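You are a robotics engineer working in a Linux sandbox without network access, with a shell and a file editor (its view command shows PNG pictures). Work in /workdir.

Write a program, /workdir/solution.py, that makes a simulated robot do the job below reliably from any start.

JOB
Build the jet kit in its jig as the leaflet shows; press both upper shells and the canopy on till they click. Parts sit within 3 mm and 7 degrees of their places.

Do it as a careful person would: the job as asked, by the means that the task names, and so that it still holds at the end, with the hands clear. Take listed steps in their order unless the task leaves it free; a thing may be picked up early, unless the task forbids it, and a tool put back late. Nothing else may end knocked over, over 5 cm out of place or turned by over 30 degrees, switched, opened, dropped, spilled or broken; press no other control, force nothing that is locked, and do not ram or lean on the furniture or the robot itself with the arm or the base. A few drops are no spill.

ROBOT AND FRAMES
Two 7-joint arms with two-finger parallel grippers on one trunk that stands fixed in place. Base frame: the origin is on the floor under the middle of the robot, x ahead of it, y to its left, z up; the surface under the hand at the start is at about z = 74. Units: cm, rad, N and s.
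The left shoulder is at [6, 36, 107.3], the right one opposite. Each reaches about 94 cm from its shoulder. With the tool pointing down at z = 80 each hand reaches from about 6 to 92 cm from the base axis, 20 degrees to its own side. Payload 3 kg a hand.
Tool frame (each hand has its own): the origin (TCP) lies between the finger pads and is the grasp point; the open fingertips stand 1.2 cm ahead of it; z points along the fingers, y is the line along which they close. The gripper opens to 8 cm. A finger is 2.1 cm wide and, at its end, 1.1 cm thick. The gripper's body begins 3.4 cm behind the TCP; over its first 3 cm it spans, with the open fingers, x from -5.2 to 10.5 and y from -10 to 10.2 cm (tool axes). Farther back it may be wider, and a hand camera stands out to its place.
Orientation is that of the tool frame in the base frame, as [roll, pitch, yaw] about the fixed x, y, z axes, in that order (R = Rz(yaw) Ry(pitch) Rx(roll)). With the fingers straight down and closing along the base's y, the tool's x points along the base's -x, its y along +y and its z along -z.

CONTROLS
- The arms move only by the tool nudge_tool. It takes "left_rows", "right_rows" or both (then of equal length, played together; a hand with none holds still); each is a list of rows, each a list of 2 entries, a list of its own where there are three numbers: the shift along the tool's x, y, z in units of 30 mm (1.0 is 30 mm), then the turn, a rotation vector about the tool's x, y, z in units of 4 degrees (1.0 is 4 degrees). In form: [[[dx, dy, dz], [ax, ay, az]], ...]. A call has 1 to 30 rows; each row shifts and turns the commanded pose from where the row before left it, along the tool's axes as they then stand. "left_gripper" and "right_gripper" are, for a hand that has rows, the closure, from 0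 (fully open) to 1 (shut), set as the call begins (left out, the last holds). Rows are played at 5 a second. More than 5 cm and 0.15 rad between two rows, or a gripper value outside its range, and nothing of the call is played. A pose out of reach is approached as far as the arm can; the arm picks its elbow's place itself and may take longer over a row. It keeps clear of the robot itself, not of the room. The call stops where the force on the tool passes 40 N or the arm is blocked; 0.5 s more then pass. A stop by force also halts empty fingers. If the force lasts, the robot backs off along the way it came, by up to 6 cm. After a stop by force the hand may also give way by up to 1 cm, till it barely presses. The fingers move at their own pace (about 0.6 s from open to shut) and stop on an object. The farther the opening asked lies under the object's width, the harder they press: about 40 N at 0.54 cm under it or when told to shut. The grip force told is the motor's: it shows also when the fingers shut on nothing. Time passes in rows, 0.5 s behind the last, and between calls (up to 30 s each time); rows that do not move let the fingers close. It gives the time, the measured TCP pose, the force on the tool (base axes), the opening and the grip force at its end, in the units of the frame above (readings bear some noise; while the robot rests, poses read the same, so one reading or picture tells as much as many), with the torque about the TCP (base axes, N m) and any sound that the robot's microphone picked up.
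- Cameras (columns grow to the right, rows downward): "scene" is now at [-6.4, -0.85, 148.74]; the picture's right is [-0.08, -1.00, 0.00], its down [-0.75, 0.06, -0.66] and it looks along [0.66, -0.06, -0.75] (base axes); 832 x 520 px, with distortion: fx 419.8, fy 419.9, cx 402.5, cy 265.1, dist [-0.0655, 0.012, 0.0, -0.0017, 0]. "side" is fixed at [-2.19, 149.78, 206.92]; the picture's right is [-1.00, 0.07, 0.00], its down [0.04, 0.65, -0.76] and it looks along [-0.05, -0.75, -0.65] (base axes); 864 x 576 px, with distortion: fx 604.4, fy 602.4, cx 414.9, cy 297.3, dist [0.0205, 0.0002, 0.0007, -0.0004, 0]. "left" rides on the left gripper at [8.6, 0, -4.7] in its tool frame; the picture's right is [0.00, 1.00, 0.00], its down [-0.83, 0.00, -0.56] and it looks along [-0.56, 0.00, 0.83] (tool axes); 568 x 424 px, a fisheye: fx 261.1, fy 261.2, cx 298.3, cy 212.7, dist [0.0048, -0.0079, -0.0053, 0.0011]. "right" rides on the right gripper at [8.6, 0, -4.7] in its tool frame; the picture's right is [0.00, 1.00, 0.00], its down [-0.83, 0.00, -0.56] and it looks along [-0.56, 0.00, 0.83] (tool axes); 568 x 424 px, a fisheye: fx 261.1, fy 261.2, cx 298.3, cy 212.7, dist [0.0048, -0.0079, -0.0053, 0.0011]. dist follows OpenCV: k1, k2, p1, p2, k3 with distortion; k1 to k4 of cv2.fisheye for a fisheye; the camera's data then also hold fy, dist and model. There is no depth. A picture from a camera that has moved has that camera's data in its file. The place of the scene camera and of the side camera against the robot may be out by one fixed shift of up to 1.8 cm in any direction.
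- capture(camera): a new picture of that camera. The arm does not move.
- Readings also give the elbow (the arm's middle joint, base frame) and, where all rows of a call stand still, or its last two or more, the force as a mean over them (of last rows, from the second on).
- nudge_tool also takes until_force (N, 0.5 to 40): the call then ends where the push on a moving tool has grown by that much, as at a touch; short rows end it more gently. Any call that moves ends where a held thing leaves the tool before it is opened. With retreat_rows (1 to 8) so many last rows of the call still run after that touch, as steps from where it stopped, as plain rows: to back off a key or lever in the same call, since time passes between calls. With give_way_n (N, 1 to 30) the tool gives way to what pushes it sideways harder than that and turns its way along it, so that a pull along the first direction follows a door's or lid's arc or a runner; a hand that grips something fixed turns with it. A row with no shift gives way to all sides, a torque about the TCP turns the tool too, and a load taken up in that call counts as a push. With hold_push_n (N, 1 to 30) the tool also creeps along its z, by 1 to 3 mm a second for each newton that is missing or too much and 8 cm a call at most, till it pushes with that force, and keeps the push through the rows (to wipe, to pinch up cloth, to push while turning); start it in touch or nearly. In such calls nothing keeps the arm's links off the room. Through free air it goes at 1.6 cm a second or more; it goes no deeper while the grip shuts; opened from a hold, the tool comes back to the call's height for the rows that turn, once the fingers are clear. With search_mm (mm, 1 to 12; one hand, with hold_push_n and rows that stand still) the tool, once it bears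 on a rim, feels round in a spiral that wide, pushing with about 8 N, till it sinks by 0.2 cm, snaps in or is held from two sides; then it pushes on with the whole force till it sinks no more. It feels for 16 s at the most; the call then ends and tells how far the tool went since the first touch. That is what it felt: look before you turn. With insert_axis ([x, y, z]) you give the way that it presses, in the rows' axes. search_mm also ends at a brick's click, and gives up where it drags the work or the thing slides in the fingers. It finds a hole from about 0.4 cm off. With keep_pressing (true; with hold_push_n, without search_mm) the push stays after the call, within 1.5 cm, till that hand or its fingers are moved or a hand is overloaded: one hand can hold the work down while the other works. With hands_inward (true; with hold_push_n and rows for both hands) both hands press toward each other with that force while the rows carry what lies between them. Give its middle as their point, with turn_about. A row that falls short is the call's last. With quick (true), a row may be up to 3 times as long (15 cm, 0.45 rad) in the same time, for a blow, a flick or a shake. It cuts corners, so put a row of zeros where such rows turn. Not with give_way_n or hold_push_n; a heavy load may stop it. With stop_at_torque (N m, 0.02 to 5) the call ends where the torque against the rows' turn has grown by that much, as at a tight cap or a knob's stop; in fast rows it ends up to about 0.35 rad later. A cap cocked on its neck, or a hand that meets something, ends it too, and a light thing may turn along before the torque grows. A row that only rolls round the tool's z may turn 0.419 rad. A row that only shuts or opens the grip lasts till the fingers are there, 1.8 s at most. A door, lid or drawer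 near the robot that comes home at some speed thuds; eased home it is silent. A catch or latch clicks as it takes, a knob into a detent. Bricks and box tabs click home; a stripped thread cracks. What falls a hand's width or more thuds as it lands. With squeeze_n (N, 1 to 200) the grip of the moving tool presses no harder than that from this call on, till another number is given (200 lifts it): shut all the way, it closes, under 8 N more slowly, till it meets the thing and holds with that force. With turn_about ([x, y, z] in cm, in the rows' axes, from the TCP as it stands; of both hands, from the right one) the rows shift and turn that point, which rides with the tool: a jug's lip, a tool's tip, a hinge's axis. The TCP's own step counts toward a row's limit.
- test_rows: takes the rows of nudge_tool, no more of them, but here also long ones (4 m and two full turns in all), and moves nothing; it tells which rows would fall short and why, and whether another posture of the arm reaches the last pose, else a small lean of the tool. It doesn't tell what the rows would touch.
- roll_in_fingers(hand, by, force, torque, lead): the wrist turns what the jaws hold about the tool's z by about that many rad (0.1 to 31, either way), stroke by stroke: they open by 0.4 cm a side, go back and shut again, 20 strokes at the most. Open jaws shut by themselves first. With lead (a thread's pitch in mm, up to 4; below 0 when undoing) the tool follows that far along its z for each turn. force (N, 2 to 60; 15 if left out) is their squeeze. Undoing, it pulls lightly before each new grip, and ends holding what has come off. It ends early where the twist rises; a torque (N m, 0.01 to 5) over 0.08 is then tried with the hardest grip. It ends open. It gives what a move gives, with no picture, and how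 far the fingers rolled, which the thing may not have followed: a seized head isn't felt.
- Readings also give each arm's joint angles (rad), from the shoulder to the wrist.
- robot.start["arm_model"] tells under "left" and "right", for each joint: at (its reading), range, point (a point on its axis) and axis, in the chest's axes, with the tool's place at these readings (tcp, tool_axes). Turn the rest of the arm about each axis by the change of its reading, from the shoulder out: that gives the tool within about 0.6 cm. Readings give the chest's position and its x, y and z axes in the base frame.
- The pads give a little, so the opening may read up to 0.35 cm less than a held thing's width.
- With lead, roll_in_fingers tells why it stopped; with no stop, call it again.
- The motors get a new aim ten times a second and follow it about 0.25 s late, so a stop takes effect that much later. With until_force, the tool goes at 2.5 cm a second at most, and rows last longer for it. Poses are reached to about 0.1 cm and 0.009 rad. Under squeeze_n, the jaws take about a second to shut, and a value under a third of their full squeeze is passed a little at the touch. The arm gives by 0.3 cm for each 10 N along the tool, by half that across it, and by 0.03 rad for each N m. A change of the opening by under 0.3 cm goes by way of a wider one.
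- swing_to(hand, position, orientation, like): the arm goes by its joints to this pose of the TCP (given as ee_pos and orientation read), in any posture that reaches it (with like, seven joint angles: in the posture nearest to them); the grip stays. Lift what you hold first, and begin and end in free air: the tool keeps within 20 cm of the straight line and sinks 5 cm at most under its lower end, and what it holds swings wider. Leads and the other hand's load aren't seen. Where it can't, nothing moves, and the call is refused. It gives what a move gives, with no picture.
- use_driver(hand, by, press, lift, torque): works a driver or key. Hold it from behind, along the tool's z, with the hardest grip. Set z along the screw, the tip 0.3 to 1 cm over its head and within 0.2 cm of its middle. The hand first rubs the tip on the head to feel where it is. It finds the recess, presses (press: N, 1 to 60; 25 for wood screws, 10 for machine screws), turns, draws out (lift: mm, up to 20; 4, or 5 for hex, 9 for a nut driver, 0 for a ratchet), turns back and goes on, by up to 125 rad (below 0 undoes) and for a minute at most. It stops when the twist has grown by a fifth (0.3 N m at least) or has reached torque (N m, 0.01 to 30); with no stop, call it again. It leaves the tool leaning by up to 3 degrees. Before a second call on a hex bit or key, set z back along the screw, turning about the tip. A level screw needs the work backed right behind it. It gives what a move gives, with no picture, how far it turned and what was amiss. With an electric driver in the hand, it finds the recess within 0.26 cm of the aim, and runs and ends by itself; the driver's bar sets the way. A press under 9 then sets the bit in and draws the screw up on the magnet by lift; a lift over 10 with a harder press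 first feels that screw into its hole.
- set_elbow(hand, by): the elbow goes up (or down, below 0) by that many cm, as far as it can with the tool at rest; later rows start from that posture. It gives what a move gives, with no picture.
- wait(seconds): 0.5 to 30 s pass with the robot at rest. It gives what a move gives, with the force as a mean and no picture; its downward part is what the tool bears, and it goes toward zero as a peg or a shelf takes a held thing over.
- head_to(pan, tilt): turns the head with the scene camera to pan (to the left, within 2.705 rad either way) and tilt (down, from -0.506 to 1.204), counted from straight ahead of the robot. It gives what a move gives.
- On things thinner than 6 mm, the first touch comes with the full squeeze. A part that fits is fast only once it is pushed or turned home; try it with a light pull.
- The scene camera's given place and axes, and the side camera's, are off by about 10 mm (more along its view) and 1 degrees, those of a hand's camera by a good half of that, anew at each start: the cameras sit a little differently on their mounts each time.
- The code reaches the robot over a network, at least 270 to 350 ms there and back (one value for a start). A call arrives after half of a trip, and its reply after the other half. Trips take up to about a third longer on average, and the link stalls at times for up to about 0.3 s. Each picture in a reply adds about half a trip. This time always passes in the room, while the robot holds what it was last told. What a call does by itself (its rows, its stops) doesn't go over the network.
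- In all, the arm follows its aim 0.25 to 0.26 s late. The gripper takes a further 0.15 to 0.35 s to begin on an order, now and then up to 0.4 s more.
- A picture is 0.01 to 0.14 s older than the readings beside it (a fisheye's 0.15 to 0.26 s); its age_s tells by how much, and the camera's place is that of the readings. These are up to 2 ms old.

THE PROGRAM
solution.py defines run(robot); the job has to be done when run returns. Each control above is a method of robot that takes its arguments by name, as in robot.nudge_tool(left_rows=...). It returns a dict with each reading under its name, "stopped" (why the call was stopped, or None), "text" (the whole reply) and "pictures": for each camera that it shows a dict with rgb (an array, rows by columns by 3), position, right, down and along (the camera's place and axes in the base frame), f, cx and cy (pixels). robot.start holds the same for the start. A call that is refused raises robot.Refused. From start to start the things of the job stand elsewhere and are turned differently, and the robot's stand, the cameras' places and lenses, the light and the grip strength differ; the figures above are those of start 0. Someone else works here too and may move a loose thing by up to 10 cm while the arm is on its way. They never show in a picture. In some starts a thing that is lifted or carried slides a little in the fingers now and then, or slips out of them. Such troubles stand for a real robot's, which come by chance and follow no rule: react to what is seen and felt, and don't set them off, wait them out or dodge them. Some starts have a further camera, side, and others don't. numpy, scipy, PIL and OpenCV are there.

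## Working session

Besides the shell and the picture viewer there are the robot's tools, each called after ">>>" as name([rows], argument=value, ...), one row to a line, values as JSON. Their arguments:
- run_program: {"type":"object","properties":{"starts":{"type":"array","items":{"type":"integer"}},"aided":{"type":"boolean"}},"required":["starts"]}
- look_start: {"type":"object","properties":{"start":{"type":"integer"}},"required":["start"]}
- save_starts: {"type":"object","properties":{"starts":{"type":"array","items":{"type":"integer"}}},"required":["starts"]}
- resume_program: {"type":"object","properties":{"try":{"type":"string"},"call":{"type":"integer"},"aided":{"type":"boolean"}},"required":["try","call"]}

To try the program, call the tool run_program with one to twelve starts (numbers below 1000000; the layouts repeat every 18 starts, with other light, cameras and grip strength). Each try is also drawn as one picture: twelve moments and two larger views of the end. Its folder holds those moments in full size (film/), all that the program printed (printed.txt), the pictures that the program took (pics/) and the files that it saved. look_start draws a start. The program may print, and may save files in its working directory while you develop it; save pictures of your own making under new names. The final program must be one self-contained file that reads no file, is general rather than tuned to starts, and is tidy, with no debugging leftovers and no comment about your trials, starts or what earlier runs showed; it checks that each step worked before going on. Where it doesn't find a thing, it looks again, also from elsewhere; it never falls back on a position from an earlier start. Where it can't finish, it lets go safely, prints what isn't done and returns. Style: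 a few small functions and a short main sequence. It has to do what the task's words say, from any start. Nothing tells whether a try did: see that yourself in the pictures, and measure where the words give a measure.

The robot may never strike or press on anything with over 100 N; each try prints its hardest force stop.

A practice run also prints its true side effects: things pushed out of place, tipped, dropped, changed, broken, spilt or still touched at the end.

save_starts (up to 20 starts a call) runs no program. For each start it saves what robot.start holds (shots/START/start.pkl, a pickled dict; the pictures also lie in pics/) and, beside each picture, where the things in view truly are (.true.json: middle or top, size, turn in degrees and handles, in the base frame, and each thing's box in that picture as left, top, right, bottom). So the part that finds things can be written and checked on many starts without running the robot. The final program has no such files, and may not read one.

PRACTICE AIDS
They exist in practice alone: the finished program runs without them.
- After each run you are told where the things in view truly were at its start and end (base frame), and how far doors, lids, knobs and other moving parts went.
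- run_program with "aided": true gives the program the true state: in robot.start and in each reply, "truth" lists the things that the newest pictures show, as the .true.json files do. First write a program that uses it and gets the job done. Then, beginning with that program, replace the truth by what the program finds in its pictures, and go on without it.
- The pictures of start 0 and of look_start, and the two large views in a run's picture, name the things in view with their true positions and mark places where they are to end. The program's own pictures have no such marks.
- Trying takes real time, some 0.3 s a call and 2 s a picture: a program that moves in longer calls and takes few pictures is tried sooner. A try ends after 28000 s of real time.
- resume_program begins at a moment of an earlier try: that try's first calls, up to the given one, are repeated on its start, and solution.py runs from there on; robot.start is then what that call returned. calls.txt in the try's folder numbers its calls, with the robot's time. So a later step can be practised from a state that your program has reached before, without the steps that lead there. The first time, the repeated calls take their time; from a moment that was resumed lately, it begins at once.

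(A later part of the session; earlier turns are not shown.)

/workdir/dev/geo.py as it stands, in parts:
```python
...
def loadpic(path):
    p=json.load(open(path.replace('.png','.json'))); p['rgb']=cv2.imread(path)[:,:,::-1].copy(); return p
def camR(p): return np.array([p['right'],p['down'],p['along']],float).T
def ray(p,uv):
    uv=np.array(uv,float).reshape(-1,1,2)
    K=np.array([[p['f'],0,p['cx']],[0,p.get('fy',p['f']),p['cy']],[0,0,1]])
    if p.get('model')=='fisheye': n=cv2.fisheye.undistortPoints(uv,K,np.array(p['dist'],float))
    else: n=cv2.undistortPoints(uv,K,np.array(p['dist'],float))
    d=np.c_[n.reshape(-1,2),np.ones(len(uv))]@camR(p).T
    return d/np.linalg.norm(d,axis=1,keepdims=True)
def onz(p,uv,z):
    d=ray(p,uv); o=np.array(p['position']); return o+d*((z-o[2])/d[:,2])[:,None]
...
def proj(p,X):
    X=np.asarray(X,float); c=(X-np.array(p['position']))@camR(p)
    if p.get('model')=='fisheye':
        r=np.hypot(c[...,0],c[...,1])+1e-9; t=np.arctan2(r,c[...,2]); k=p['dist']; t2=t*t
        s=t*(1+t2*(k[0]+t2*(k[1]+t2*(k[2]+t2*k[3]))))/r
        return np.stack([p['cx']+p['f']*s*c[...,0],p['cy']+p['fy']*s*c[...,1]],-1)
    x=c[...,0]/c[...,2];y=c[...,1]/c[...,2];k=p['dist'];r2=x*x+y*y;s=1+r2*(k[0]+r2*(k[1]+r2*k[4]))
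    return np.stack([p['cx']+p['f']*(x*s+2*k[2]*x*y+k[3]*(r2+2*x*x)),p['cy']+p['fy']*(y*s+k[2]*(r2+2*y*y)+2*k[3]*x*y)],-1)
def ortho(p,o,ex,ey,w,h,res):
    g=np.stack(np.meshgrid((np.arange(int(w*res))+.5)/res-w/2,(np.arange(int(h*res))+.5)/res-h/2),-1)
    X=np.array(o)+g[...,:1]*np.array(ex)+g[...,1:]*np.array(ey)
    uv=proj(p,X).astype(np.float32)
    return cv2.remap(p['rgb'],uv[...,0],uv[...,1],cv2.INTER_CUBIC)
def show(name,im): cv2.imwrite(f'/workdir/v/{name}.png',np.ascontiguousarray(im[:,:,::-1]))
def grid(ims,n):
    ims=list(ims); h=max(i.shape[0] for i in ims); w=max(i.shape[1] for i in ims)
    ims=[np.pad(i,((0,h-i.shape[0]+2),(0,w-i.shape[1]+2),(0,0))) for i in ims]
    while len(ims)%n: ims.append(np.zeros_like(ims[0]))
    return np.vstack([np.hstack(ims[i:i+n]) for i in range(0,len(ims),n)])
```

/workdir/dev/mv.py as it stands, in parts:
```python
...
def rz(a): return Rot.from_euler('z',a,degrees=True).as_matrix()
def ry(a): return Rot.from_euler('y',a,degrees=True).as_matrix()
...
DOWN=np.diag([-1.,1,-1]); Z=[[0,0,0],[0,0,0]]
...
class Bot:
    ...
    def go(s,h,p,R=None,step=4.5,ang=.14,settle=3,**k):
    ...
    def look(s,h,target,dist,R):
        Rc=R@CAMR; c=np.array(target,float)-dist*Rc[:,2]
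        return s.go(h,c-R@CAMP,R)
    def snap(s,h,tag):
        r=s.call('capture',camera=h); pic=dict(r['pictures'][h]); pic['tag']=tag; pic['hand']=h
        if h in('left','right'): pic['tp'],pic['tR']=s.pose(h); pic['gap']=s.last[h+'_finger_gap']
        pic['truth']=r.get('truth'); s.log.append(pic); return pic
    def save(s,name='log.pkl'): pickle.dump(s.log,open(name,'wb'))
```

>>> run_program(starts=[15,10], aided=true)

```text
start 15: the program ran to its end; ended at 103 s after 83 calls; force stops 0; side effects: none; picture: runs/006_start15/film.png
truly, at the start (base frame, cm): nose ballast middle [50.7, 20.2, 75.7], turned 155.0 degrees; cockpit tub middle [39.1, 15.9, 76.0], turned -61.0 degrees; ejection seat middle [32.1, -21.8, 75.5], turned 102.0 degrees; ejection seat middle [45.7, 26.7, 76.5], turned 118.0 degrees; air intake middle [63.6, 20.5, 76.1], turned 101.0 degrees; jet engine middle [39.5, -6.2, 76.0], turned 180.0 degrees; exhaust nozzle middle [38.0, -24.1, 76.1], turned 18.0 degrees; port kit wing middle [57.8, -26.0, 76.7], turned -90.0 degrees; tail fin middle [37.5, -37.0, 77.9], turned -90.0 degrees; air intake middle [60.0, 44.4, 74.7], turned -40.0 degrees; jet engine middle [39.5, -16.0, 76.0], turned 180.0 degrees; exhaust nozzle middle [38.0, -29.9, 76.1], turned 18.0 degrees; starboard kit wing middle [56.7, -36.0, 76.7], turned -90.0 degrees; tail fin middle [42.3, -37.0, 77.9], turned -90.0 degrees; spar carrier middle [57.7, 27.0, 76.2], turned -90.0 degrees; tailplane middle [47.8, 41.3, 75.9], turned 24.0 degrees
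truly, at the end (base frame, cm): nose ballast middle [50.7, 20.2, 75.7], turned 155.0 degrees; cockpit tub middle [39.1, 15.9, 76.0], turned -61.0 degrees; ejection seat middle [32.1, -21.8, 75.5], turned 102.0 degrees; ejection seat middle [45.7, 26.7, 76.5], turned 118.0 degrees; air intake middle [63.6, 20.5, 76.1], turned 101.0 degrees; jet engine middle [39.5, -6.2, 76.0], turned 180.0 degrees; exhaust nozzle middle [38.0, -24.1, 76.1], turned 18.0 degrees; port kit wing middle [57.8, -26.0, 76.7], turned -90.0 degrees; tail fin middle [37.5, -37.0, 77.9], turned -90.0 degrees; air intake middle [60.0, 44.4, 74.7], turned -40.0 degrees; jet engine middle [39.5, -16.0, 76.0], turned 180.0 degrees; exhaust nozzle middle [38.0, -29.9, 76.1], turned 18.0 degrees; starboard kit wing middle [56.7, -36.0, 76.7], turned -90.0 degrees; tail fin middle [42.3, -37.0, 77.9], turned -90.0 degrees; spar carrier middle [57.7, 27.0, 76.2], turned -90.0 degrees; tailplane middle [47.8, 41.3, 75.9], turned 24.0 degrees
SHORT left [47.363  4.583 94.642] [46.39  3.09 94.65] None | 
SHORT left [47.943 17.01  85.705] [46.42  3.33 94.51] None | 
SHORT left [47.943 11.01  85.705] [46.43  3.34 94.51] None | 
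SHORT left [47.943  5.01  85.705] [46.43  3.34 94.51] None | 
SHORT left [47.943 -0.99  85.705] [46.43  3.34 94.51] None | 
SHORT left [47.943 -6.99  85.705] [46.43  3.34 94.51] None | 
SHORT left [ 47.943 -12.99   85.705] [46.43  3.34 94.51] None | 
SHORT left [47.363  4.583 94.642] [46.43  3.34 94.51] None |

start 10: the program ran to its end; ended at 95 s after 83 calls; force stops 0; side effects: none; picture: runs/006_start10/film.png
truly, at the start (base frame, cm): nose ballast middle [30.7, -8.2, 75.7], turned -143.0 degrees; cockpit tub middle [26.4, 13.0, 75.0], turned -90.0 degrees; ejection seat middle [38.4, 32.1, 76.5], turned -107.0 degrees; ejection seat middle [47.6, -13.3, 76.5], turned -91.0 degrees; air intake middle [54.9, 19.6, 76.1], turned 2.0 degrees; jet engine middle [34.5, -1.2, 76.0], turned -180.0 degrees; exhaust nozzle middle [33.0, -19.1, 76.1], turned 18.0 degrees; port kit wing middle [52.8, -21.0, 76.7], turned -90.0 degrees; tail fin middle [32.5, -31.9, 77.9], turned -90.0 degrees; air intake middle [36.4, 11.1, 76.1], turned 130.0 degrees; jet engine middle [34.5, -11.0, 76.0], turned -180.0 degrees; exhaust nozzle middle [33.0, -24.9, 76.1], turned 18.0 degrees; starboard kit wing middle [51.7, -31.0, 76.7], turned -90.0 degrees; tail fin middle [37.3, -31.9, 77.9], turned -90.0 degrees; spar carrier middle [53.3, 33.1, 76.2], turned -104.0 degrees; tailplane middle [51.7, 42.1, 75.9], turned -90.0 degrees
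truly, at the end (base frame, cm): nose ballast middle [30.7, -8.2, 75.7], turned -143.0 degrees; cockpit tub middle [26.4, 13.0, 75.0], turned -90.0 degrees; ejection seat middle [38.4, 32.1, 76.5], turned -107.0 degrees; ejection seat middle [47.6, -13.3, 76.5], turned -91.0 degrees; air intake middle [54.9, 19.6, 76.1], turned 2.0 degrees; jet engine middle [34.5, -1.2, 76.0], turned -180.0 degrees; exhaust nozzle middle [33.0, -19.1, 76.1], turned 18.0 degrees; port kit wing middle [52.8, -21.0, 76.7], turned -90.0 degrees; tail fin middle [32.5, -31.9, 77.9], turned -90.0 degrees; air intake middle [36.4, 11.1, 76.1], turned 130.0 degrees; jet engine middle [34.5, -11.0, 76.0], turned -180.0 degrees; exhaust nozzle middle [33.0, -24.9, 76.1], turned 18.0 degrees; starboard kit wing middle [51.7, -31.0, 76.7], turned -90.0 degrees; tail fin middle [37.3, -31.9, 77.9], turned -90.0 degrees; spar carrier middle [53.3, 33.1, 76.2], turned -104.0 degrees; tailplane middle [51.7, 42.1, 75.9], turned -90.0 degrees
SHORT left [42.363  9.583 94.642] [41.56  8.35 94.61] None | 
SHORT left [42.943 22.01  85.705] [41.55  8.56 94.42] None | 
SHORT left [42.943 16.01  85.705] [41.51  8.61 94.27] None | 
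SHORT left [42.943 10.01  85.705] [41.53  8.53 94.07] None | 
SHORT left [42.943  4.01  85.705] [41.52  8.53 94.07] None | 
SHORT left [42.943 -1.99  85.705] [41.55  8.44 93.86] None | 
SHORT left [42.943 -7.99  85.705] [41.48  8.21 93.76] None | 
SHORT left [42.363  9.583 94.642] [41.41  8.08 93.64] None |
```

```bash
cd /workdir; cat > /tmp/a.py <<'E'
import sys; sys.path.insert(0,'dev')
from geo import *
L=pickle.load(open('runs/006_start15/log.pkl','rb'))
print([(i,p['tag']) for i,p in enumerate(L)])
show('a',grid([L[i]['rgb'] for i in (2,5,8,10,13,16,18,21,27)],3))
E
python3 /tmp/a.py
```

```text
[(0, 'hi'), (1, 'top'), (2, 'top'), (3, 'top'), (4, 'top'), (5, 'top'), (6, 'top'), (7, 'top'), (8, 'top'), (9, 'top'), (10, 'near'), (11, 'near'), (12, 'near'), (13, 'near'), (14, 'near'), (15, 'near'), (16, 'near'), (17, 'hi'), (18, 'fromnose'), (19, 'fromnose'), (20, 'fromnose'), (21, 'fromnose'), (22, 'fromnose'), (23, 'fromnose'), (24, 'hi'), (25, 'hi'), (26, 'fromtail'), (27, 'fromtail'), (28, 'fromtail'), (29, 'fromtail'), (30, 'fromtail'), (31, 'fromtail'), (32, 'hi'), (33, 'hi'), (34, 'far'), (35, 'far'), (36, 'far'), (37, 'far'), (38, 'far'), (39, 'far'), (40, 'hi')]
```

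View /workdir/v/a.png

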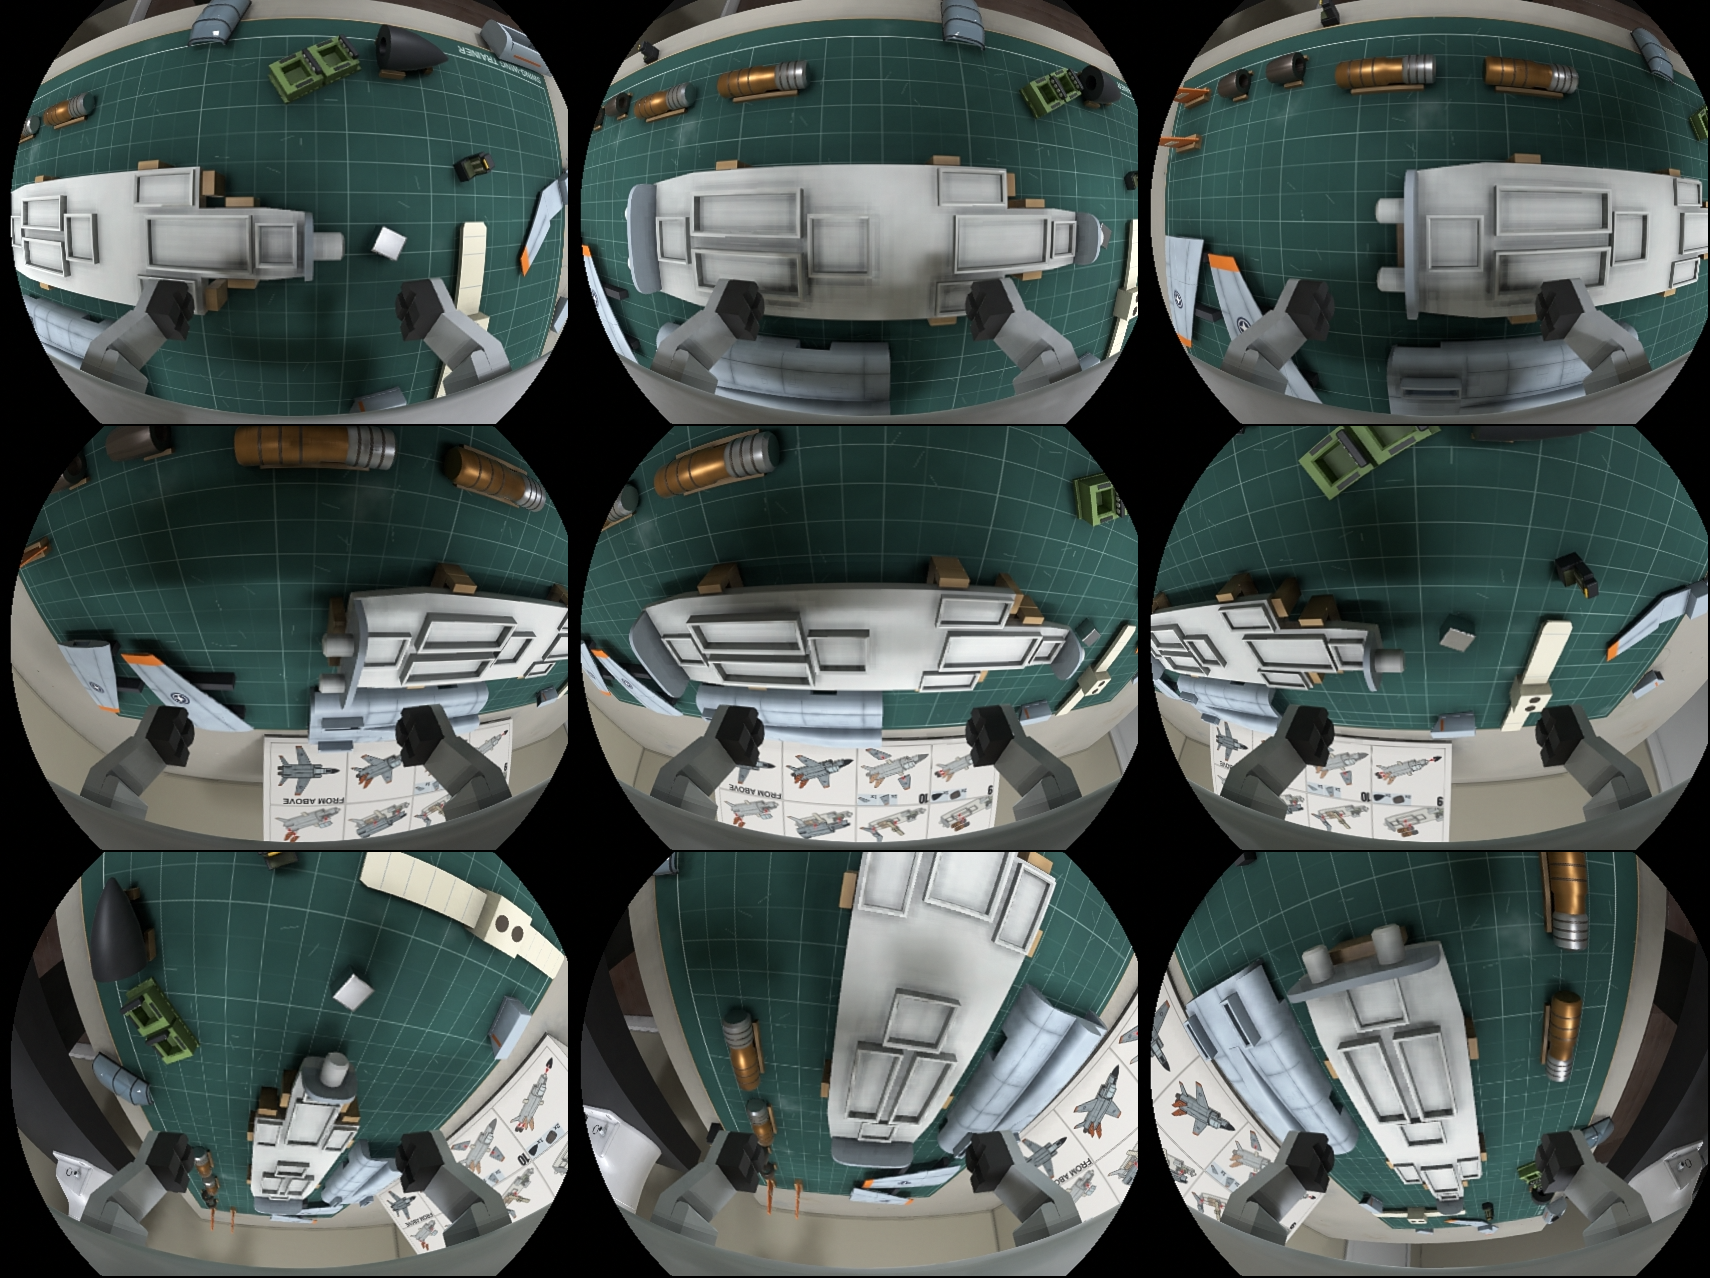

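```bash
cd /workdir; cat > /tmp/a.py <<'E'
import sys; sys.path.insert(0,'dev')
from geo import *
L=pickle.load(open('runs/006_start15/log.pkl','rb'))
o=np.array([-15,5,0])
a=ortho(L[17],o+[63,15,75],[0,-1,0],[-1,0,0],50,40,20)
b=ortho(L[0],o+[63,-22,75],[0,-1,0],[-1,0,0],56,40,20)
show('a',np.vstack([a[:,:1000],b[:,100:1100]]))
E
python3 /tmp/a.py
```

```text
(no output)
```

View /workdir/v/a.png

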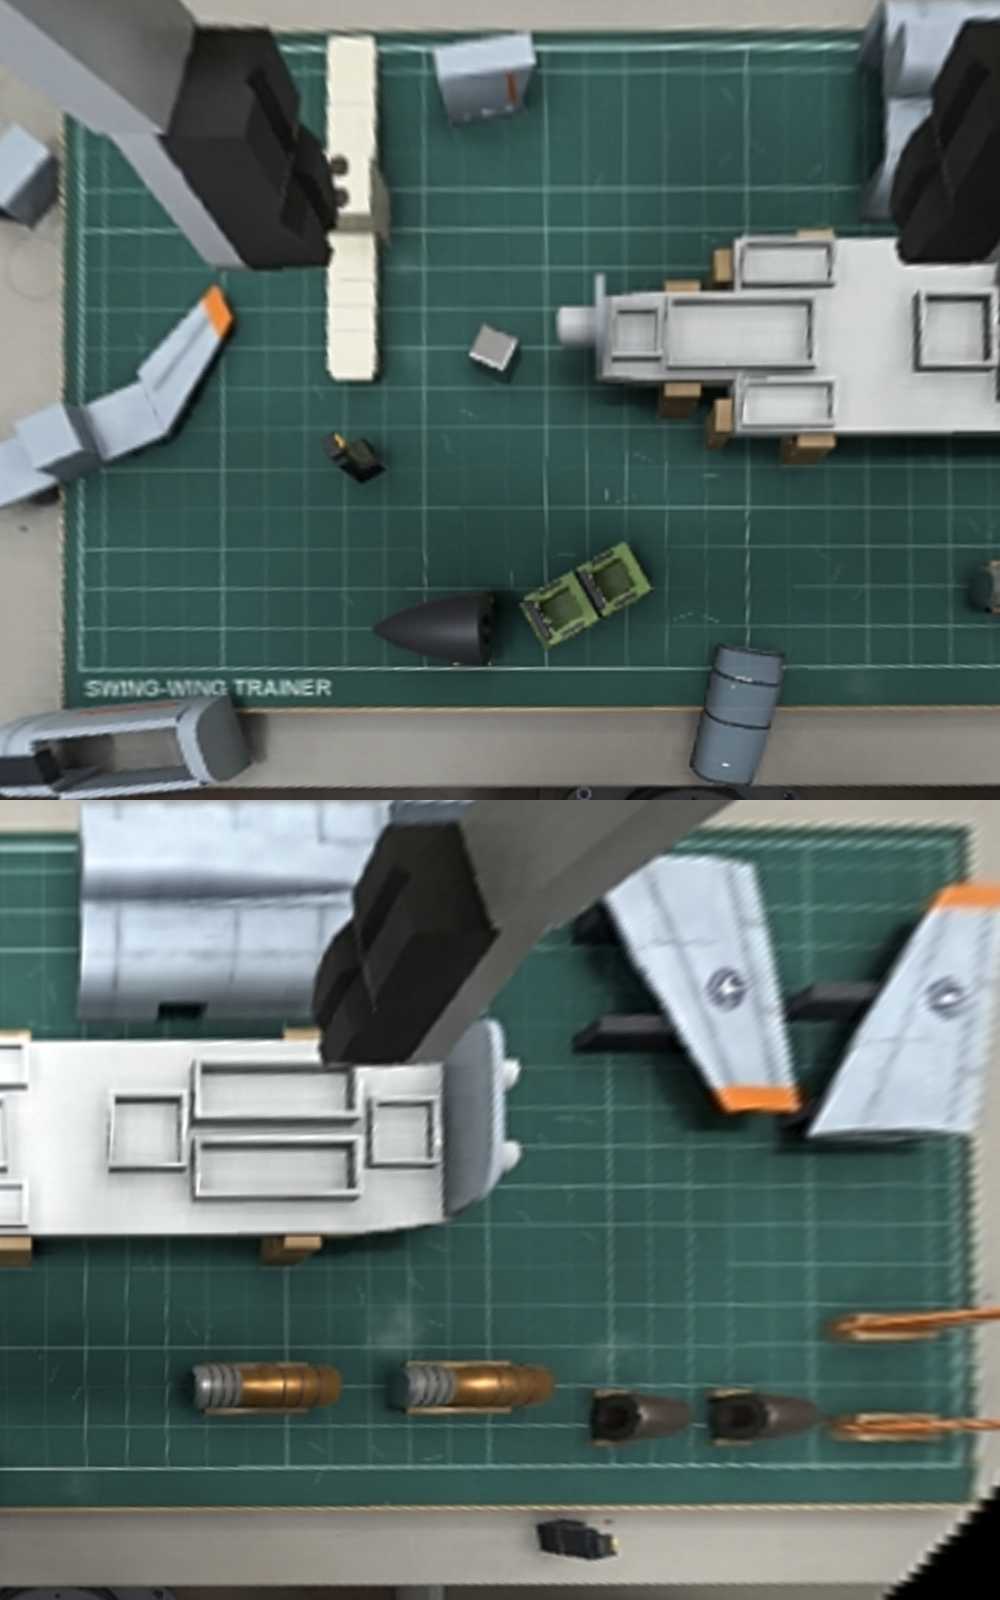

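```bash
cd /workdir; cat > dev/cal.py <<'E'
import sys; sys.path.insert(0,'/workdir/dev')
from geo import *
from scipy.optimize import least_squares
np.set_printoptions(precision=3,suppress=True,linewidth=170)
CAMP=np.array([8.6,0,-4.7]); CAMR=np.array([[0,1,0],[-.8269,0,-.5623],[-.5623,0,.8269]]).T
def nominal(L):
    ps=np.array([p['tR'].T@(p['position']-p['tp']) for p in L]); Rs=Rot.from_matrix([p['tR'].T@camR(p) for p in L])
    return ps,Rs
def apply(p,e,n):
    """e: correction in tool frame; uses the picture's own (finer) camera axes to get the tool's"""
    q=dict(p); Rc=camR(p); U,_,Vt=np.linalg.svd(Rc); Rc=U@Vt
    tR=Rc@n[1].T; tp=np.array(p['position'])-tR@n[0]
    R=tR@Rot.from_rotvec(e[3:6]).as_matrix()@n[1]
    q['position']=tp+tR@(n[0]+e[:3]); q['right'],q['down'],q['along']=R.T; q['tR2']=tR; q['tp2']=tp
    if len(e)>6: q['f']=p['f']*(1+e[6]);q['fy']=p['fy']*(1+e[6]);q['cx']=p['cx']+e[7];q['cy']=p['cy']+e[8]
    return q
def ridges(p,z=75,res=16):
    c=np.array(p['position']); h=c[2]-z; a=np.array(p['along']); ctr=c+a*h/-a[2]*.6; ctr[2]=z; W=min(40,2.2*h)
    im=ortho(p,ctr,[1,0,0],[0,1,0],W,W,res).astype(np.float32)
    sm=cv2.blur(im,(9,9)); green=((sm[...,1]>1.25*sm[...,0])&(sm[...,1]>.95*sm[...,2])&(sm[...,2]>1.1*sm[...,0])&(sm[...,1]>15)).astype(np.uint8)
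    g=np.log(im.mean(2)+10); out=[]
    for ax in(0,1):
        G=g if ax==0 else g.T.copy(); ok=cv2.erode(green if ax==0 else green.T.copy(),np.ones((21,9),np.uint8),borderValue=0)
        G=cv2.blur(G,(1,17)); r=cv2.GaussianBlur(G,(9,1),1.)-cv2.GaussianBlur(G,(21,1),3.)
        pk=(r==cv2.dilate(r,np.ones((1,25),np.uint8)))&(r>.012)&(ok>0); pk[np.arange(len(r))%16!=8]=False
        i,j=np.nonzero(pk); d=.5*(r[i,j-1]-r[i,j+1])/(r[i,j-1]-2*r[i,j]+r[i,j+1])
        u=(j+d+.5)/res-W/2; v=(i+.5)/res-W/2
        X=ctr+np.c_[(u,v,0*u) if ax==0 else (v,u,0*u)]
        out.append(np.c_[proj(p,X),np.full(len(X),ax),r[i,j]])
    return np.vstack(out)
def calibrate(L,free=(),verbose=True,e0=None):
    ps,Rs=nominal(L); n=(ps.mean(0),Rs.mean().as_matrix())
    if verbose: print('nominal',n[0],ps.std(0),n[1].round(4).tolist())
    e=np.zeros(9) if e0 is None else e0.copy(); m=np.array([0,0,0,75,2,2.])
    def pts(e,m,obs):
        o=[]
        for p,r in zip(L,obs):
            q=apply(p,e,n); X=onz(q,r[:,:2],m[3]); d=np.linalg.norm(X-q['position'],axis=1)
            c,s=np.cos(m[2]),np.sin(m[2]); X=X[:,:2]-[50,0]
            o.append(np.c_[np.where(r[:,2]==0,c*X[:,0]+s*X[:,1],-s*X[:,0]+c*X[:,1]),r[:,2],d*d/(q['position'][2]-75)/261,X])
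        return np.vstack(o)
    for it in range(3):
        obs=[ridges(apply(p,e,n)) for p in L]
        for sc in ((.4,.15) if it==0 else (.05,)):
            o=pts(e,m,obs); ax=o[:,1].astype(int)
            if it==0: m[:2]=[np.angle(np.exp(1j*np.pi*o[ax==a,0]).sum())/np.pi for a in(0,1)]
            idx=[0,1,2,3,4,5,9,10,11]+(list(free) if it else [])
            x=np.r_[e,m]
            def f(v):
                y=x.copy();y[idx]=v; o=pts(y[:9],y[9:],obs); sp=y[13+ax]
                return ((o[:,0]-y[9+ax]+sp/2)%sp-sp/2)/o[:,2]*.07
            s=least_squares(f,x[idx],loss='cauchy',f_scale=sc*.5,max_nfev=15); x[idx]=s.x; e,m=x[:9],x[9:]
            if verbose: print(it,len(o),'e',e[:3],np.degrees(e[3:6]),e[6:],'m',m,'mad px',np.median(abs(s.fun))/.07)
    return [apply(p,e,n) for p in L],e,m,s.fun/.07,obs
E
cat > /tmp/a.py <<'E'
import sys; sys.path.insert(0,'dev')
from cal import *
for s in(15,10):
    L=pickle.load(open(f'runs/006_start{s}/log.pkl','rb'))[:34]
    C,e,m,r,obs=calibrate(L,free=(6,7,8,12,13,14))
    k=0;o=[]
    for ob in obs:
        rr=r[k:k+len(ob)];k+=len(ob);o.append([np.median(rr[ob[:,2]==a]) for a in(0,1)])
    print(np.array(o).T.round(2))
    C,e,m,r,obs=calibrate(L,verbose=True)
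    pickle.dump(C,open(f'dev/jig{s}.pkl','wb'))
E
time python3 /tmp/a.py
```

```text
nominal [ 8.602 -0.015 -4.77 ] [0.024 0.024 0.016] [[-0.0011, -0.8269, -0.5624], [1.0, -0.0014, -0.0], [-0.0007, -0.5624, 0.8269]]
0 13526 e [-0.006 -0.935  0.221] [-0.435 -0.563  0.14 ] [0. 0. 0.] m [ 0.638 -1.103 -0.001 75.     2.     2.   ] mad px 1.498991181885898
0 13526 e [-0.106 -0.945  0.386] [-0.306 -0.697  0.186] [0. 0. 0.] m [ 0.758  0.857 -0.001 75.     2.     2.   ] mad px 1.2343293208089487
1 13061 e [-0.383 -0.87   0.693] [-0.15  -0.141  0.282] [-0.006 -0.438 -1.939] m [ 0.766  0.927 -0.001 74.982  1.975  1.99 ] mad px 0.8493788589393461
2 12848 e [-0.38  -0.879  0.693] [-0.151 -0.148  0.29 ] [-0.006 -0.52  -1.981] m [ 0.769  0.923 -0.001 74.989  1.975  1.99 ] mad px 0.8527103051105939
[[ 0.    0.18 -0.08  0.08  0.08  0.03 -0.26  0.14 -0.08  0.1   0.45  0.08  1.23  1.01  0.96 -0.42 -0.51  0.14 -5.18 -5.51 -2.96 -2.04 -2.07 -3.16 -4.06  3.32 -3.31
  -2.27 -1.12 -1.73 -2.59 -3.81  0.36  0.12]
 [-0.08  0.17  0.04  0.22  0.39  0.11  0.13 -0.04 -0.33 -0.02  1.46  2.4  -2.79 -1.51 -0.78 -1.34 -1.09 -0.07 -2.96 -2.66 -3.98 -3.97 -1.92 -0.39  4.77 -1.47  2.6
   1.41 -0.44 -0.24  0.24  0.83 -5.63 -5.59]]
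nominal [ 8.602 -0.015 -4.77 ] [0.024 0.024 0.016] [[-0.0011, -0.8269, -0.5624], [1.0, -0.0014, -0.0], [-0.0007, -0.5624, 0.8269]]
0 13526 e [-0.006 -0.935  0.221] [-0.435 -0.563  0.14 ] [0. 0. 0.] m [ 0.638 -1.103 -0.001 75.     2.     2.   ] mad px 1.498991181885898
0 13526 e [-0.106 -0.945  0.386] [-0.306 -0.697  0.186] [0. 0. 0.] m [ 0.758  0.857 -0.001 75.     2.     2.   ] mad px 1.2343293208089487
1 13061 e [-0.19  -0.939  0.411] [-0.221 -0.541  0.209] [0. 0. 0.] m [ 0.785  0.838 -0.001 75.     2.     2.   ] mad px 1.1471938901429897
2 13084 e [-0.189 -0.939  0.411] [-0.219 -0.546  0.208] [0. 0. 0.] m [ 0.786  0.836 -0.001 75.     2.     2.   ] mad px 1.1460565367115965
nominal [ 8.582 -0.006 -4.775] [0.023 0.016 0.016] [[-0.0004, -0.8271, -0.562], [1.0, -0.0008, 0.0004], [-0.0008, -0.562, 0.8271]]
0 12643 e [0.421 0.106 0.685] [-0.585 -0.759 -0.225] [0. 0. 0.] m [ 0.525  1.017  0.    75.     2.     2.   ] mad px 0.3469228115977287
0 12643 e [0.419 0.099 0.677] [-0.601 -0.747 -0.231] [0. 0. 0.] m [ 0.525 -0.983  0.    75.     2.     2.   ] mad px 0.3392971933094024
1 12095 e [0.363 0.102 0.728] [-0.573 -0.705 -0.234] [ 0.002 -0.082 -0.122] m [ 0.433 -0.942  0.    75.044  1.978  1.991] mad px 0.21739345493300188
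2 12069 e [0.362 0.103 0.731] [-0.574 -0.705 -0.233] [ 0.002 -0.071 -0.121] m [ 0.433 -0.942  0.    75.044  1.978  1.991] mad px 0.21620827929960065
[[-0.27 -0.04 -0.    0.05  0.    0.03 -0.   -0.04  0.25 -0.16 -0.16  0.05 -0.11  0.2   0.06  0.12 -0.15 -0.06  0.13 -0.2   0.13 -0.13  0.02  0.16 -0.12  0.02 -0.25
   0.18 -0.06 -0.06 -0.2   0.18  0.08  0.05]
 [-0.2  -0.05  0.32  0.28  0.13  0.02  0.02  0.02  0.08 -0.23  0.14 -0.19 -0.12  0.1  -0.07 -0.06 -0.16 -0.17 -0.23 -0.17  0.25  0.04  0.16  0.25 -0.13  0.05 -0.02
   0.09  0.19 -0.09  0.06  0.15  0.12  0.09]]
nominal [ 8.582 -0.006 -4.775] [0.023 0.016 0.016] [[-0.0004, -0.8271, -0.562], [1.0, -0.0008, 0.0004], [-0.0008, -0.562, 0.8271]]
0 12643 e [0.421 0.106 0.685] [-0.585 -0.759 -0.225] [0. 0. 0.] m [ 0.525  1.017  0.    75.     2.     2.   ] mad px 0.3469228115977287
0 12643 e [0.419 0.099 0.677] [-0.601 -0.747 -0.231] [0. 0. 0.] m [ 0.525 -0.983  0.    75.     2.     2.   ] mad px 0.3392971933094024
1 12095 e [0.419 0.093 0.664] [-0.618 -0.735 -0.243] [0. 0. 0.] m [ 0.524 -0.98   0.    75.     2.     2.   ] mad px 0.32097380811710785
2 12111 e [0.419 0.093 0.664] [-0.618 -0.737 -0.241] [0. 0. 0.] m [ 0.523 -0.981  0.    75.     2.     2.   ] mad px 0.3217368964261648
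real	1m46.128s
user	1m56.631s
sys	0m8.929s
```

```bash
cd /workdir; cat > /tmp/a.py <<'E'
import sys; sys.path.insert(0,'dev')
from geo import *
sc=loadpic('shots/10/pics/000_scene.png')
print(onz(sc,[(215,250.6),(229,292),(295.6,319),(423,231),(284,289)],76.2).round(1))
E
python3 /tmp/a.py
cat > /tmp/x.py <<'E'
def run(robot):
    b=Bot(robot)
    T=robot.start['truth']
    w=[t for t in T if t['name']=='port kit wing'][0]
    o=np.array(w['centre'])-[72.8,-31,76.7]
    def C(n,k=0): return np.array([t['centre'] for t in T if t['name']==n][k])
    h='left' if o[0]<-15 else 'right'; sg=1 if h=='left' else -1
    b.go('right' if h=='left' else 'left',[30,-50*sg,105],DOWN)
    def V(t,d,az,tilt,tag):
        b.look(h,t,d,rz(az*sg)@ry(34.2-tilt)@DOWN); b.snap(h,tag)
    def up():
        p,R=b.cmd[h]; b.go(h,[p[0],p[1],max(p[2],88)],settle=0)
    if h=='left':
        P=[('ballast',C('nose ballast'),11),('tub',C('cockpit tub'),12),('intake',C('air intake',1),12),('seat',C('ejection seat'),11),
         ('nose',np.array([32.6,29.5,76.4]),12),('front',np.array([35,43,76.5]),13),('canopy',np.array([49,50.5,75.5]),12),('tail',C('tailplane'),14),('spar',C('spar carrier'),14)]
    else:
        P=[('engine',C('jet engine'),13),('nozzle',C('exhaust nozzle'),14),('fin',C('tail fin',1),15),('swing',C('starboard kit wing'),15),('pwing',C('port kit wing')-[2,0,0],15),('rear',o+[75,-10,78.5],17)]
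    azs=[45,0,-45,-90,-135,-180]
    for n,c,d in P:
        for az in azs:
            if n=='rear' and az<-100: V(c,20,az,15,n); continue
            V(c,d,az,50,n)
            if az in(0,-180): V(c,d+3,az,0,n)
            if az in(0,-90,45) and n not in('rear','pwing','swing'): V(c,d+3,az,66,n)
        azs=azs[::-1]; up()
    b.save()
    p0,R0=b.cmd[h]
    r=robot.test_rows(**{h+'_rows':[[[0,0,-3],[0,0,0]],[[-30,0,0],[0,0,0]]]}); print({k:v for k,v in r.items() if k!='truth'})
    r=robot.test_rows(**{h+'_rows':[[[0,0,-3],[0,0,0]]]}); print({k:v for k,v in r.items() if k!='truth'})
E
cat dev/mv.py /tmp/x.py > solution.py
```

```text
[[41.9 48.7 76.2]
 [32.8 41.9 76.2]
 [29.3 27.4 76.2]
 [54.   7.3 76.2]
 [35.2 31.6 76.2]]
```

```bash
cd /workdir; sed -i "s/\[32.6,29.5,76.4\]/[32.5,28.3,76.4]/; s/\[35,43,76.5\]/[36,42.3,76.5]/; s/\[49,50.5,75.5\]/[45,49,75.2]/" /tmp/x.py; cat dev/mv.py /tmp/x.py > solution.py
```

```text
(no output)
```

>>> run_program(starts=[10,12], aided=true)

```text
start 10: the program ran to its end; ended at 309 s after 210 calls; force stops 0; side effects: none; picture: runs/007_start10/film.png
truly, at the start (base frame, cm): nose ballast middle [30.7, -8.2, 75.7], turned -143.0 degrees; cockpit tub middle [26.4, 13.0, 75.0], turned -90.0 degrees; ejection seat middle [38.4, 32.1, 76.5], turned -107.0 degrees; ejection seat middle [47.6, -13.3, 76.5], turned -91.0 degrees; air intake middle [54.9, 19.6, 76.1], turned 2.0 degrees; jet engine middle [34.5, -1.2, 76.0], turned -180.0 degrees; exhaust nozzle middle [33.0, -19.1, 76.1], turned 18.0 degrees; port kit wing middle [52.8, -21.0, 76.7], turned -90.0 degrees; tail fin middle [32.5, -31.9, 77.9], turned -90.0 degrees; air intake middle [36.4, 11.1, 76.1], turned 130.0 degrees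; jet engine middle [34.5, -11.0, 76.0], turned -180.0 degrees; exhaust nozzle middle [33.0, -24.9, 76.1], turned 18.0 degrees; starboard kit wing middle [51.7, -31.0, 76.7], turned -90.0 degrees; tail fin middle [37.3, -31.9, 77.9], turned -90.0 degrees; spar carrier middle [53.3, 33.1, 76.2], turned -104.0 degrees; tailplane middle [51.7, 42.1, 75.9], turned -90.0 degrees
truly, at the end (base frame, cm): nose ballast middle [30.7, -8.2, 75.7], turned -143.0 degrees; cockpit tub middle [26.4, 13.0, 75.0], turned -90.0 degrees; ejection seat middle [38.4, 32.1, 76.5], turned -107.0 degrees; ejection seat middle [47.6, -13.3, 76.5], turned -91.0 degrees; air intake middle [54.9, 19.6, 76.1], turned 2.0 degrees; jet engine middle [34.5, -1.2, 76.0], turned -180.0 degrees; exhaust nozzle middle [33.0, -19.1, 76.1], turned 18.0 degrees; port kit wing middle [52.8, -21.0, 76.7], turned -90.0 degrees; tail fin middle [32.5, -31.9, 77.9], turned -90.0 degrees; air intake middle [36.4, 11.1, 76.1], turned 130.0 degrees; jet engine middle [34.5, -11.0, 76.0], turned -180.0 degrees; exhaust nozzle middle [33.0, -24.9, 76.1], turned 18.0 degrees; starboard kit wing middle [51.7, -31.0, 76.7], turned -90.0 degrees; tail fin middle [37.3, -31.9, 77.9], turned -90.0 degrees; spar carrier middle [53.3, 33.1, 76.2], turned -104.0 degrees; tailplane middle [51.7, 42.1, 75.9], turned -90.0 degrees
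SHORT left [21.933 13.    81.278] [24.81 13.02 80.99] stopped in row 3 (left hand): the arm was blocked (arm near the robot's body); the commanded pose is now the measured one | 
SHORT left [23.629 10.229 81.634] [24.38 10.89 81.41] None | 
SHORT left [24.38 10.89 88.  ] [24.38 10.97 81.82] None | 
SHORT left [33.629  8.329 82.734] [35.    9.96 82.43] None | 
SHORT left [40.867 11.1   82.378] [38.23 11.07 81.56] None | 
SHORT left [33.933 32.1   81.778] [35.87 32.02 81.58] None | 
SHORT left [35.395 32.1   82.728] [36.19 32.12 82.61] None | 
SHORT left [28.581 28.3   83.034] [32.28 28.31 82.85] None | 
SHORT left [32.755 28.045 81.93 ] [32.5  28.25 82.58] None | 
SHORT left [28.033 28.3   82.678] [30.9  28.37 82.09] None | 
SHORT left [31.533 42.3   83.778] [34.91 42.13 83.08] None | 
SHORT left [40.467 42.3   83.778] [37.8  42.28 82.99] None | 
SHORT left [31.168 42.3   83.541] [33.54 42.38 83.35] None | 
SHORT left [32.583 38.883 83.541] [33.64 39.88 83.29] None | 
{'stopped': None, 'text': 'left hand would fall short: row 2 (row 2: joint 4, 5 at its end (1 is at the shoulder); short by 75.4 cm and 0.0 rad; another posture of the arm reaches the last pose)', 'left hand would fall short': 'row 2 (row 2: joint 4, 5 at its end (1 is at the shoulder); short by 75.4 cm and 0.0 rad; another posture of the arm reaches the last pose)', 'pictures': {}}
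{'stopped': None, 'text': 'every row is in reach', 'every row is in reach': '', 'pictures': {}}

start 12: the program ran to its end; ended at 154 s after 121 calls; force stops 0; side effects: none; picture: runs/007_start12/film.png
truly, at the start (base frame, cm): nose ballast middle [40.3, -2.9, 75.7], turned -108.0 degrees; cockpit tub middle [38.1, 4.3, 76.0], turned 42.0 degrees; ejection seat middle [44.8, 32.2, 76.5], turned -175.0 degrees; ejection seat middle [39.1, -32.8, 76.5], turned 156.0 degrees; air intake middle [70.8, 24.9, 76.1], turned -76.0 degrees; jet engine middle [44.5, -6.2, 76.0], turned -180.0 degrees; exhaust nozzle middle [43.0, -24.1, 76.1], turned 18.0 degrees; port kit wing middle [62.8, -26.0, 76.7], turned -90.0 degrees; tail fin middle [42.5, -36.9, 77.9], turned -90.0 degrees; air intake middle [70.4, 12.7, 76.1], turned 174.0 degrees; jet engine middle [44.5, -16.0, 76.0], turned -180.0 degrees; exhaust nozzle middle [43.0, -29.9, 76.1], turned 18.0 degrees; starboard kit wing middle [61.7, -36.0, 76.7], turned -90.0 degrees; tail fin middle [47.3, -36.9, 77.9], turned -90.0 degrees; spar carrier middle [55.0, 23.4, 76.2], turned 65.0 degrees; tailplane middle [68.4, 39.7, 75.9], turned 116.0 degrees
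truly, at the end (base frame, cm): nose ballast middle [40.3, -2.9, 75.7], turned -108.0 degrees; cockpit tub middle [38.1, 4.3, 76.0], turned 42.0 degrees; ejection seat middle [44.8, 32.2, 76.5], turned -175.0 degrees; ejection seat middle [39.1, -32.8, 76.5], turned 156.0 degrees; air intake middle [70.8, 24.9, 76.1], turned -76.0 degrees; jet engine middle [44.5, -6.2, 76.0], turned -180.0 degrees; exhaust nozzle middle [43.0, -24.1, 76.1], turned 18.0 degrees; port kit wing middle [62.8, -26.0, 76.7], turned -90.0 degrees; tail fin middle [42.5, -36.9, 77.9], turned -90.0 degrees; air intake middle [70.4, 12.7, 76.1], turned 174.0 degrees; jet engine middle [44.5, -16.0, 76.0], turned -180.0 degrees; exhaust nozzle middle [43.0, -29.9, 76.1], turned 18.0 degrees; starboard kit wing middle [61.7, -36.0, 76.7], turned -90.0 degrees; tail fin middle [47.3, -36.9, 77.9], turned -90.0 degrees; spar carrier middle [55.0, 23.4, 76.2], turned 65.0 degrees; tailplane middle [68.4, 39.7, 75.9], turned 116.0 degrees
he measured one | 
SHORT right [ 42.834 -36.9    87.178] [ 43.27 -37.11  86.97] None | 
SHORT right [ 43.27 -37.11  88.  ] [ 43.3  -37.09  86.98] None | 
SHORT right [ 63.638 -36.     84.158] [ 47.04 -36.81  86.33] None | 
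SHORT right [ 63.071 -37.371  84.158] [ 58.04 -36.28  85.7 ] None | 
SHORT right [ 61.7   -37.938  84.158] [ 58.09 -36.46  85.59] None | 
SHORT right [ 60.329 -37.371  84.158] [ 58.07 -36.59  85.42] None | 
SHORT right [ 59.762 -36.     84.158] [ 58.29 -36.46  84.98] None | 
SHORT right [ 66.166 -36.     85.978] [ 58.36 -36.48  84.94] None | 
SHORT right [ 60.329 -34.629  84.158] [ 58.89 -36.02  84.76] None | 
SHORT right [ 59.429 -24.629  84.158] [ 58.86 -35.65  87.8 ] None | 
SHORT right [ 58.862 -26.     84.158] [ 58.78 -34.78  87.33] None | 
SHORT right [ 65.266 -26.     85.978] [ 58.78 -34.71  87.32] None | 
SHORT right [ 60.8   -27.938  84.158] [ 59.42 -27.37  84.04] None | 
SHORT right [ 62.171 -27.371  84.158] [ 59.29 -27.35  83.92] None | 
SHORT right [ 62.738 -26.     84.158] [ 59.23 -27.29  83.89] None | 
SHORT right [ 56.334 -26.     85.978] [ 58.86 -27.21  83.94] None | 
SHORT right [ 58.86 -27.21  88.  ] [ 58.76 -27.2   84.84] None | 
SHORT right [63.606 -5.    90.55 ] [ 58.77 -26.42  84.92] None | 
SHORT right [64.014 -4.014 90.55 ] [ 58.77 -25.96  84.92] None | 
SHORT right [65.    -8.471 87.243] [ 58.9  -25.34  84.91] None | 
SHORT right [62.546 -7.454 87.243] [ 59.33 -23.05  85.1 ] None | 
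SHORT right [61.529 -5.    87.243] [ 59.34 -21.81  85.18] None | 
SHORT right [69.465 -5.    89.778] [ 59.32 -21.7   85.17] None | 
SHORT right [62.546 -2.546 87.243] [ 59.33 -20.52  85.24] None | 
SHORT right [ 59.33 -20.52  88.  ] [ 59.34 -20.76  87.06] None | 
{'stopped': None, 'text': 'right hand would fall short: row 1, 2 (row 1: joint 1, 6 at its end (1 is at the shoulder); short by 4.6 cm and 0.017 rad; no clear posture reaches the last pose from here)', 'right hand would fall short': 'row 1, 2 (row 1: joint 1, 6 at its end (1 is at the shoulder); short by 4.6 cm and 0.017 rad; no clear posture reaches the last pose from here)', 'pictures': {}}
{'stopped': None, 'text': 'right hand would fall short: row 1 (row 1: joint 1, 6 at its end (1 is at the shoulder); short by 4.6 cm and 0.017 rad; another posture of the arm reaches the last pose)', 'right hand would fall short': 'row 1 (row 1: joint 1, 6 at its end (1 is at the shoulder); short by 4.6 cm and 0.017 rad; another posture of the arm reaches the last pose)', 'pictures': {}}
```

```bash
cd /workdir
cat > dev/cal.py <<'E'
import sys; sys.path.insert(0,'/workdir/dev')
from geo import *
np.set_printoptions(precision=3,suppress=True,linewidth=170)
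CAMP=np.array([8.6,0,-4.77]); CAMR=Rot.from_matrix(np.array([[0,1,0],[-.8269,0,-.5623],[-.5623,0,.8269]]).T).as_matrix()
PITCH=np.array([1.978,1.991])
def nominal(L):
    return np.mean([p['tR'].T@(p['position']-p['tp']) for p in L],0), Rot.from_matrix([p['tR'].T@camR(p) for p in L]).mean().as_matrix()
def apply(p,e,n):
    q=dict(p); Rc=Rot.from_matrix(camR(p)).as_matrix()
    tR=Rc@n[1].T; tp=np.array(p['position'])-tR@n[0]
    R=tR@Rot.from_rotvec(e[3:6]).as_matrix()@n[1]
    q['position']=tp+tR@(n[0]+e[:3]); q['right'],q['down'],q['along']=R.T; q['tR']=tR; q['tp']=tp
    return q
def ridges(p,z=75,res=16):
    c=np.array(p['position']); h=c[2]-z; a=np.array(p['along']); ctr=c+a*h/max(-a[2],.6)*.6; ctr[2]=z; W=min(40,2.6*h)
    im=ortho(p,ctr,[1,0,0],[0,1,0],W,W,res).astype(np.float32)
    sm=cv2.blur(im,(9,9)); green=((sm[...,1]>1.25*sm[...,0])&(sm[...,1]>.95*sm[...,2])&(sm[...,2]>1.1*sm[...,0])&(sm[...,1]>15)).astype(np.uint8)
    g=np.log(im.mean(2)+10); out=[]
    for ax in(0,1):
        G=g if ax==0 else g.T.copy(); ok=cv2.erode(green if ax==0 else green.T.copy(),np.ones((21,9),np.uint8),borderValue=0)
        G=cv2.blur(G,(1,17)); r=cv2.GaussianBlur(G,(9,1),1.)-cv2.GaussianBlur(G,(21,1),3.)
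        pk=(r==cv2.dilate(r,np.ones((1,25),np.uint8)))&(r>.012)&(ok>0); pk[np.arange(len(r))%16!=8]=False
        i,j=np.nonzero(pk); d=.5*(r[i,j-1]-r[i,j+1])/(r[i,j-1]-2*r[i,j]+r[i,j+1])
        u=(j+d+.5)/res-W/2; v=(i+.5)/res-W/2
        X=ctr+np.c_[(u,v,0*u) if ax==0 else (v,u,0*u)]
        out.append(np.c_[proj(p,X),np.full(len(X),ax)])
    return np.vstack(out)
def lin(L,obs,e,n):
    S=[];J=[];A=[];W=[];O=[]
    for p,r in zip(L,obs):
        if len(r)<5: continue
        q=apply(p,e,n); d=ray(q,r[:,:2]); t=(75-q['position'][2])/d[:,2]; X=q['position']+d*t[:,None]; ax=r[:,2].astype(int); k=np.arange(len(ax))
        g=np.eye(3)[ax].copy(); g[:,2]=-d[k,ax]/d[:,2]
        J.append(np.c_[g@q['tR'],np.cross(d*t[:,None],g)@q['tR']]); S.append(X[k,ax]); A.append(ax); W.append(t*np.linalg.norm(g,axis=1)/261); O.append(np.where(ax==0,X[:,1],50-X[:,0]))
    return [np.concatenate(x) for x in(S,J,A,W,O)]
def calibrate(L,verbose=True):
    n=nominal(L); e=np.zeros(6); obs=[ridges(apply(p,e,n)) for p in L]
    S,J,A,W,O=lin(L,obs,e,n); k=np.random.default_rng(0).permutation(len(S))[:1200]
    g=np.arange(-1.5,1.51,.25); E=np.stack(np.meshgrid(g,g,g),-1).reshape(-1,3); E=E[np.linalg.norm(E,axis=1)<1.6]
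    ph=np.exp(2j*np.pi*(S[k]+E@J[k,:3].T)/PITCH[A[k]]); z=np.stack([ph[:,A[k]==a].mean(1) for a in(0,1)],1)
    b=np.argmax(abs(z).sum(1)); e[:3]=E[b]; m=np.r_[np.angle(z[b])/2/np.pi*PITCH,0]
    for it,sc in enumerate([5,4,3,2,1.5,1,.7,.5,.5,.5,.5]):
        if it==7: obs=[ridges(apply(p,e,n)) for p in L]
        S,J,A,W,O=lin(L,obs,e,n); r=((S+O*m[2]-m[A]+PITCH[A]/2)%PITCH[A]-PITCH[A]/2)/W
        Jf=np.c_[J,-np.eye(2)[A],O]/W[:,None]; w=1/(1+(r/sc)**2)
        dx=-np.linalg.solve((Jf.T*w)@Jf+1e-6*np.eye(9),(Jf.T*w)@r); e+=dx[:6]; m+=dx[6:]
    if verbose: print(len(S),'coh',abs(z[b]),'e',e[:3],np.degrees(e[3:6]),'m',m,'mad px',np.median(abs(r)))
    return [apply(p,e,n) for p in L],e,m
if __name__=='__main__':
    for f in sys.argv[1:]:
        L=pickle.load(open(f'/workdir/runs/{f}/log.pkl','rb')); C,e,m=calibrate(L)
        for p in C: p['m']=m
        pickle.dump(C,open(f'/workdir/dev/c_{f}.pkl','wb'))
E
time python3 dev/cal.py 006_start15 006_start10 007_start10 007_start12; rm dev/jig1*.pkl
```

```text
18631 coh [0.909 0.875] e [-0.937  0.209  0.125] [-0.181 -0.4    0.168] m [ 0.077  0.012 -0.   ] mad px 0.2423448743444317
16502 coh [0.838 0.794] e [0.345 0.109 0.81 ] [-0.583 -0.772 -0.235] m [-0.998 -0.941  0.   ] mad px 0.24858051915006454
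14498 coh [0.838 0.832] e [0.364 0.096 0.813] [-0.586 -0.828 -0.25 ] m [ 0.987 -0.958  0.   ] mad px 0.325870414858899
17352 coh [0.77  0.699] e [ 0.038 -0.191 -0.749] [-0.191  0.681  0.64 ] m [-0.862  0.012  0.001] mad px 0.2590479958845507
real	1m0.296s
user	0m58.488s
sys	0m5.354s
```

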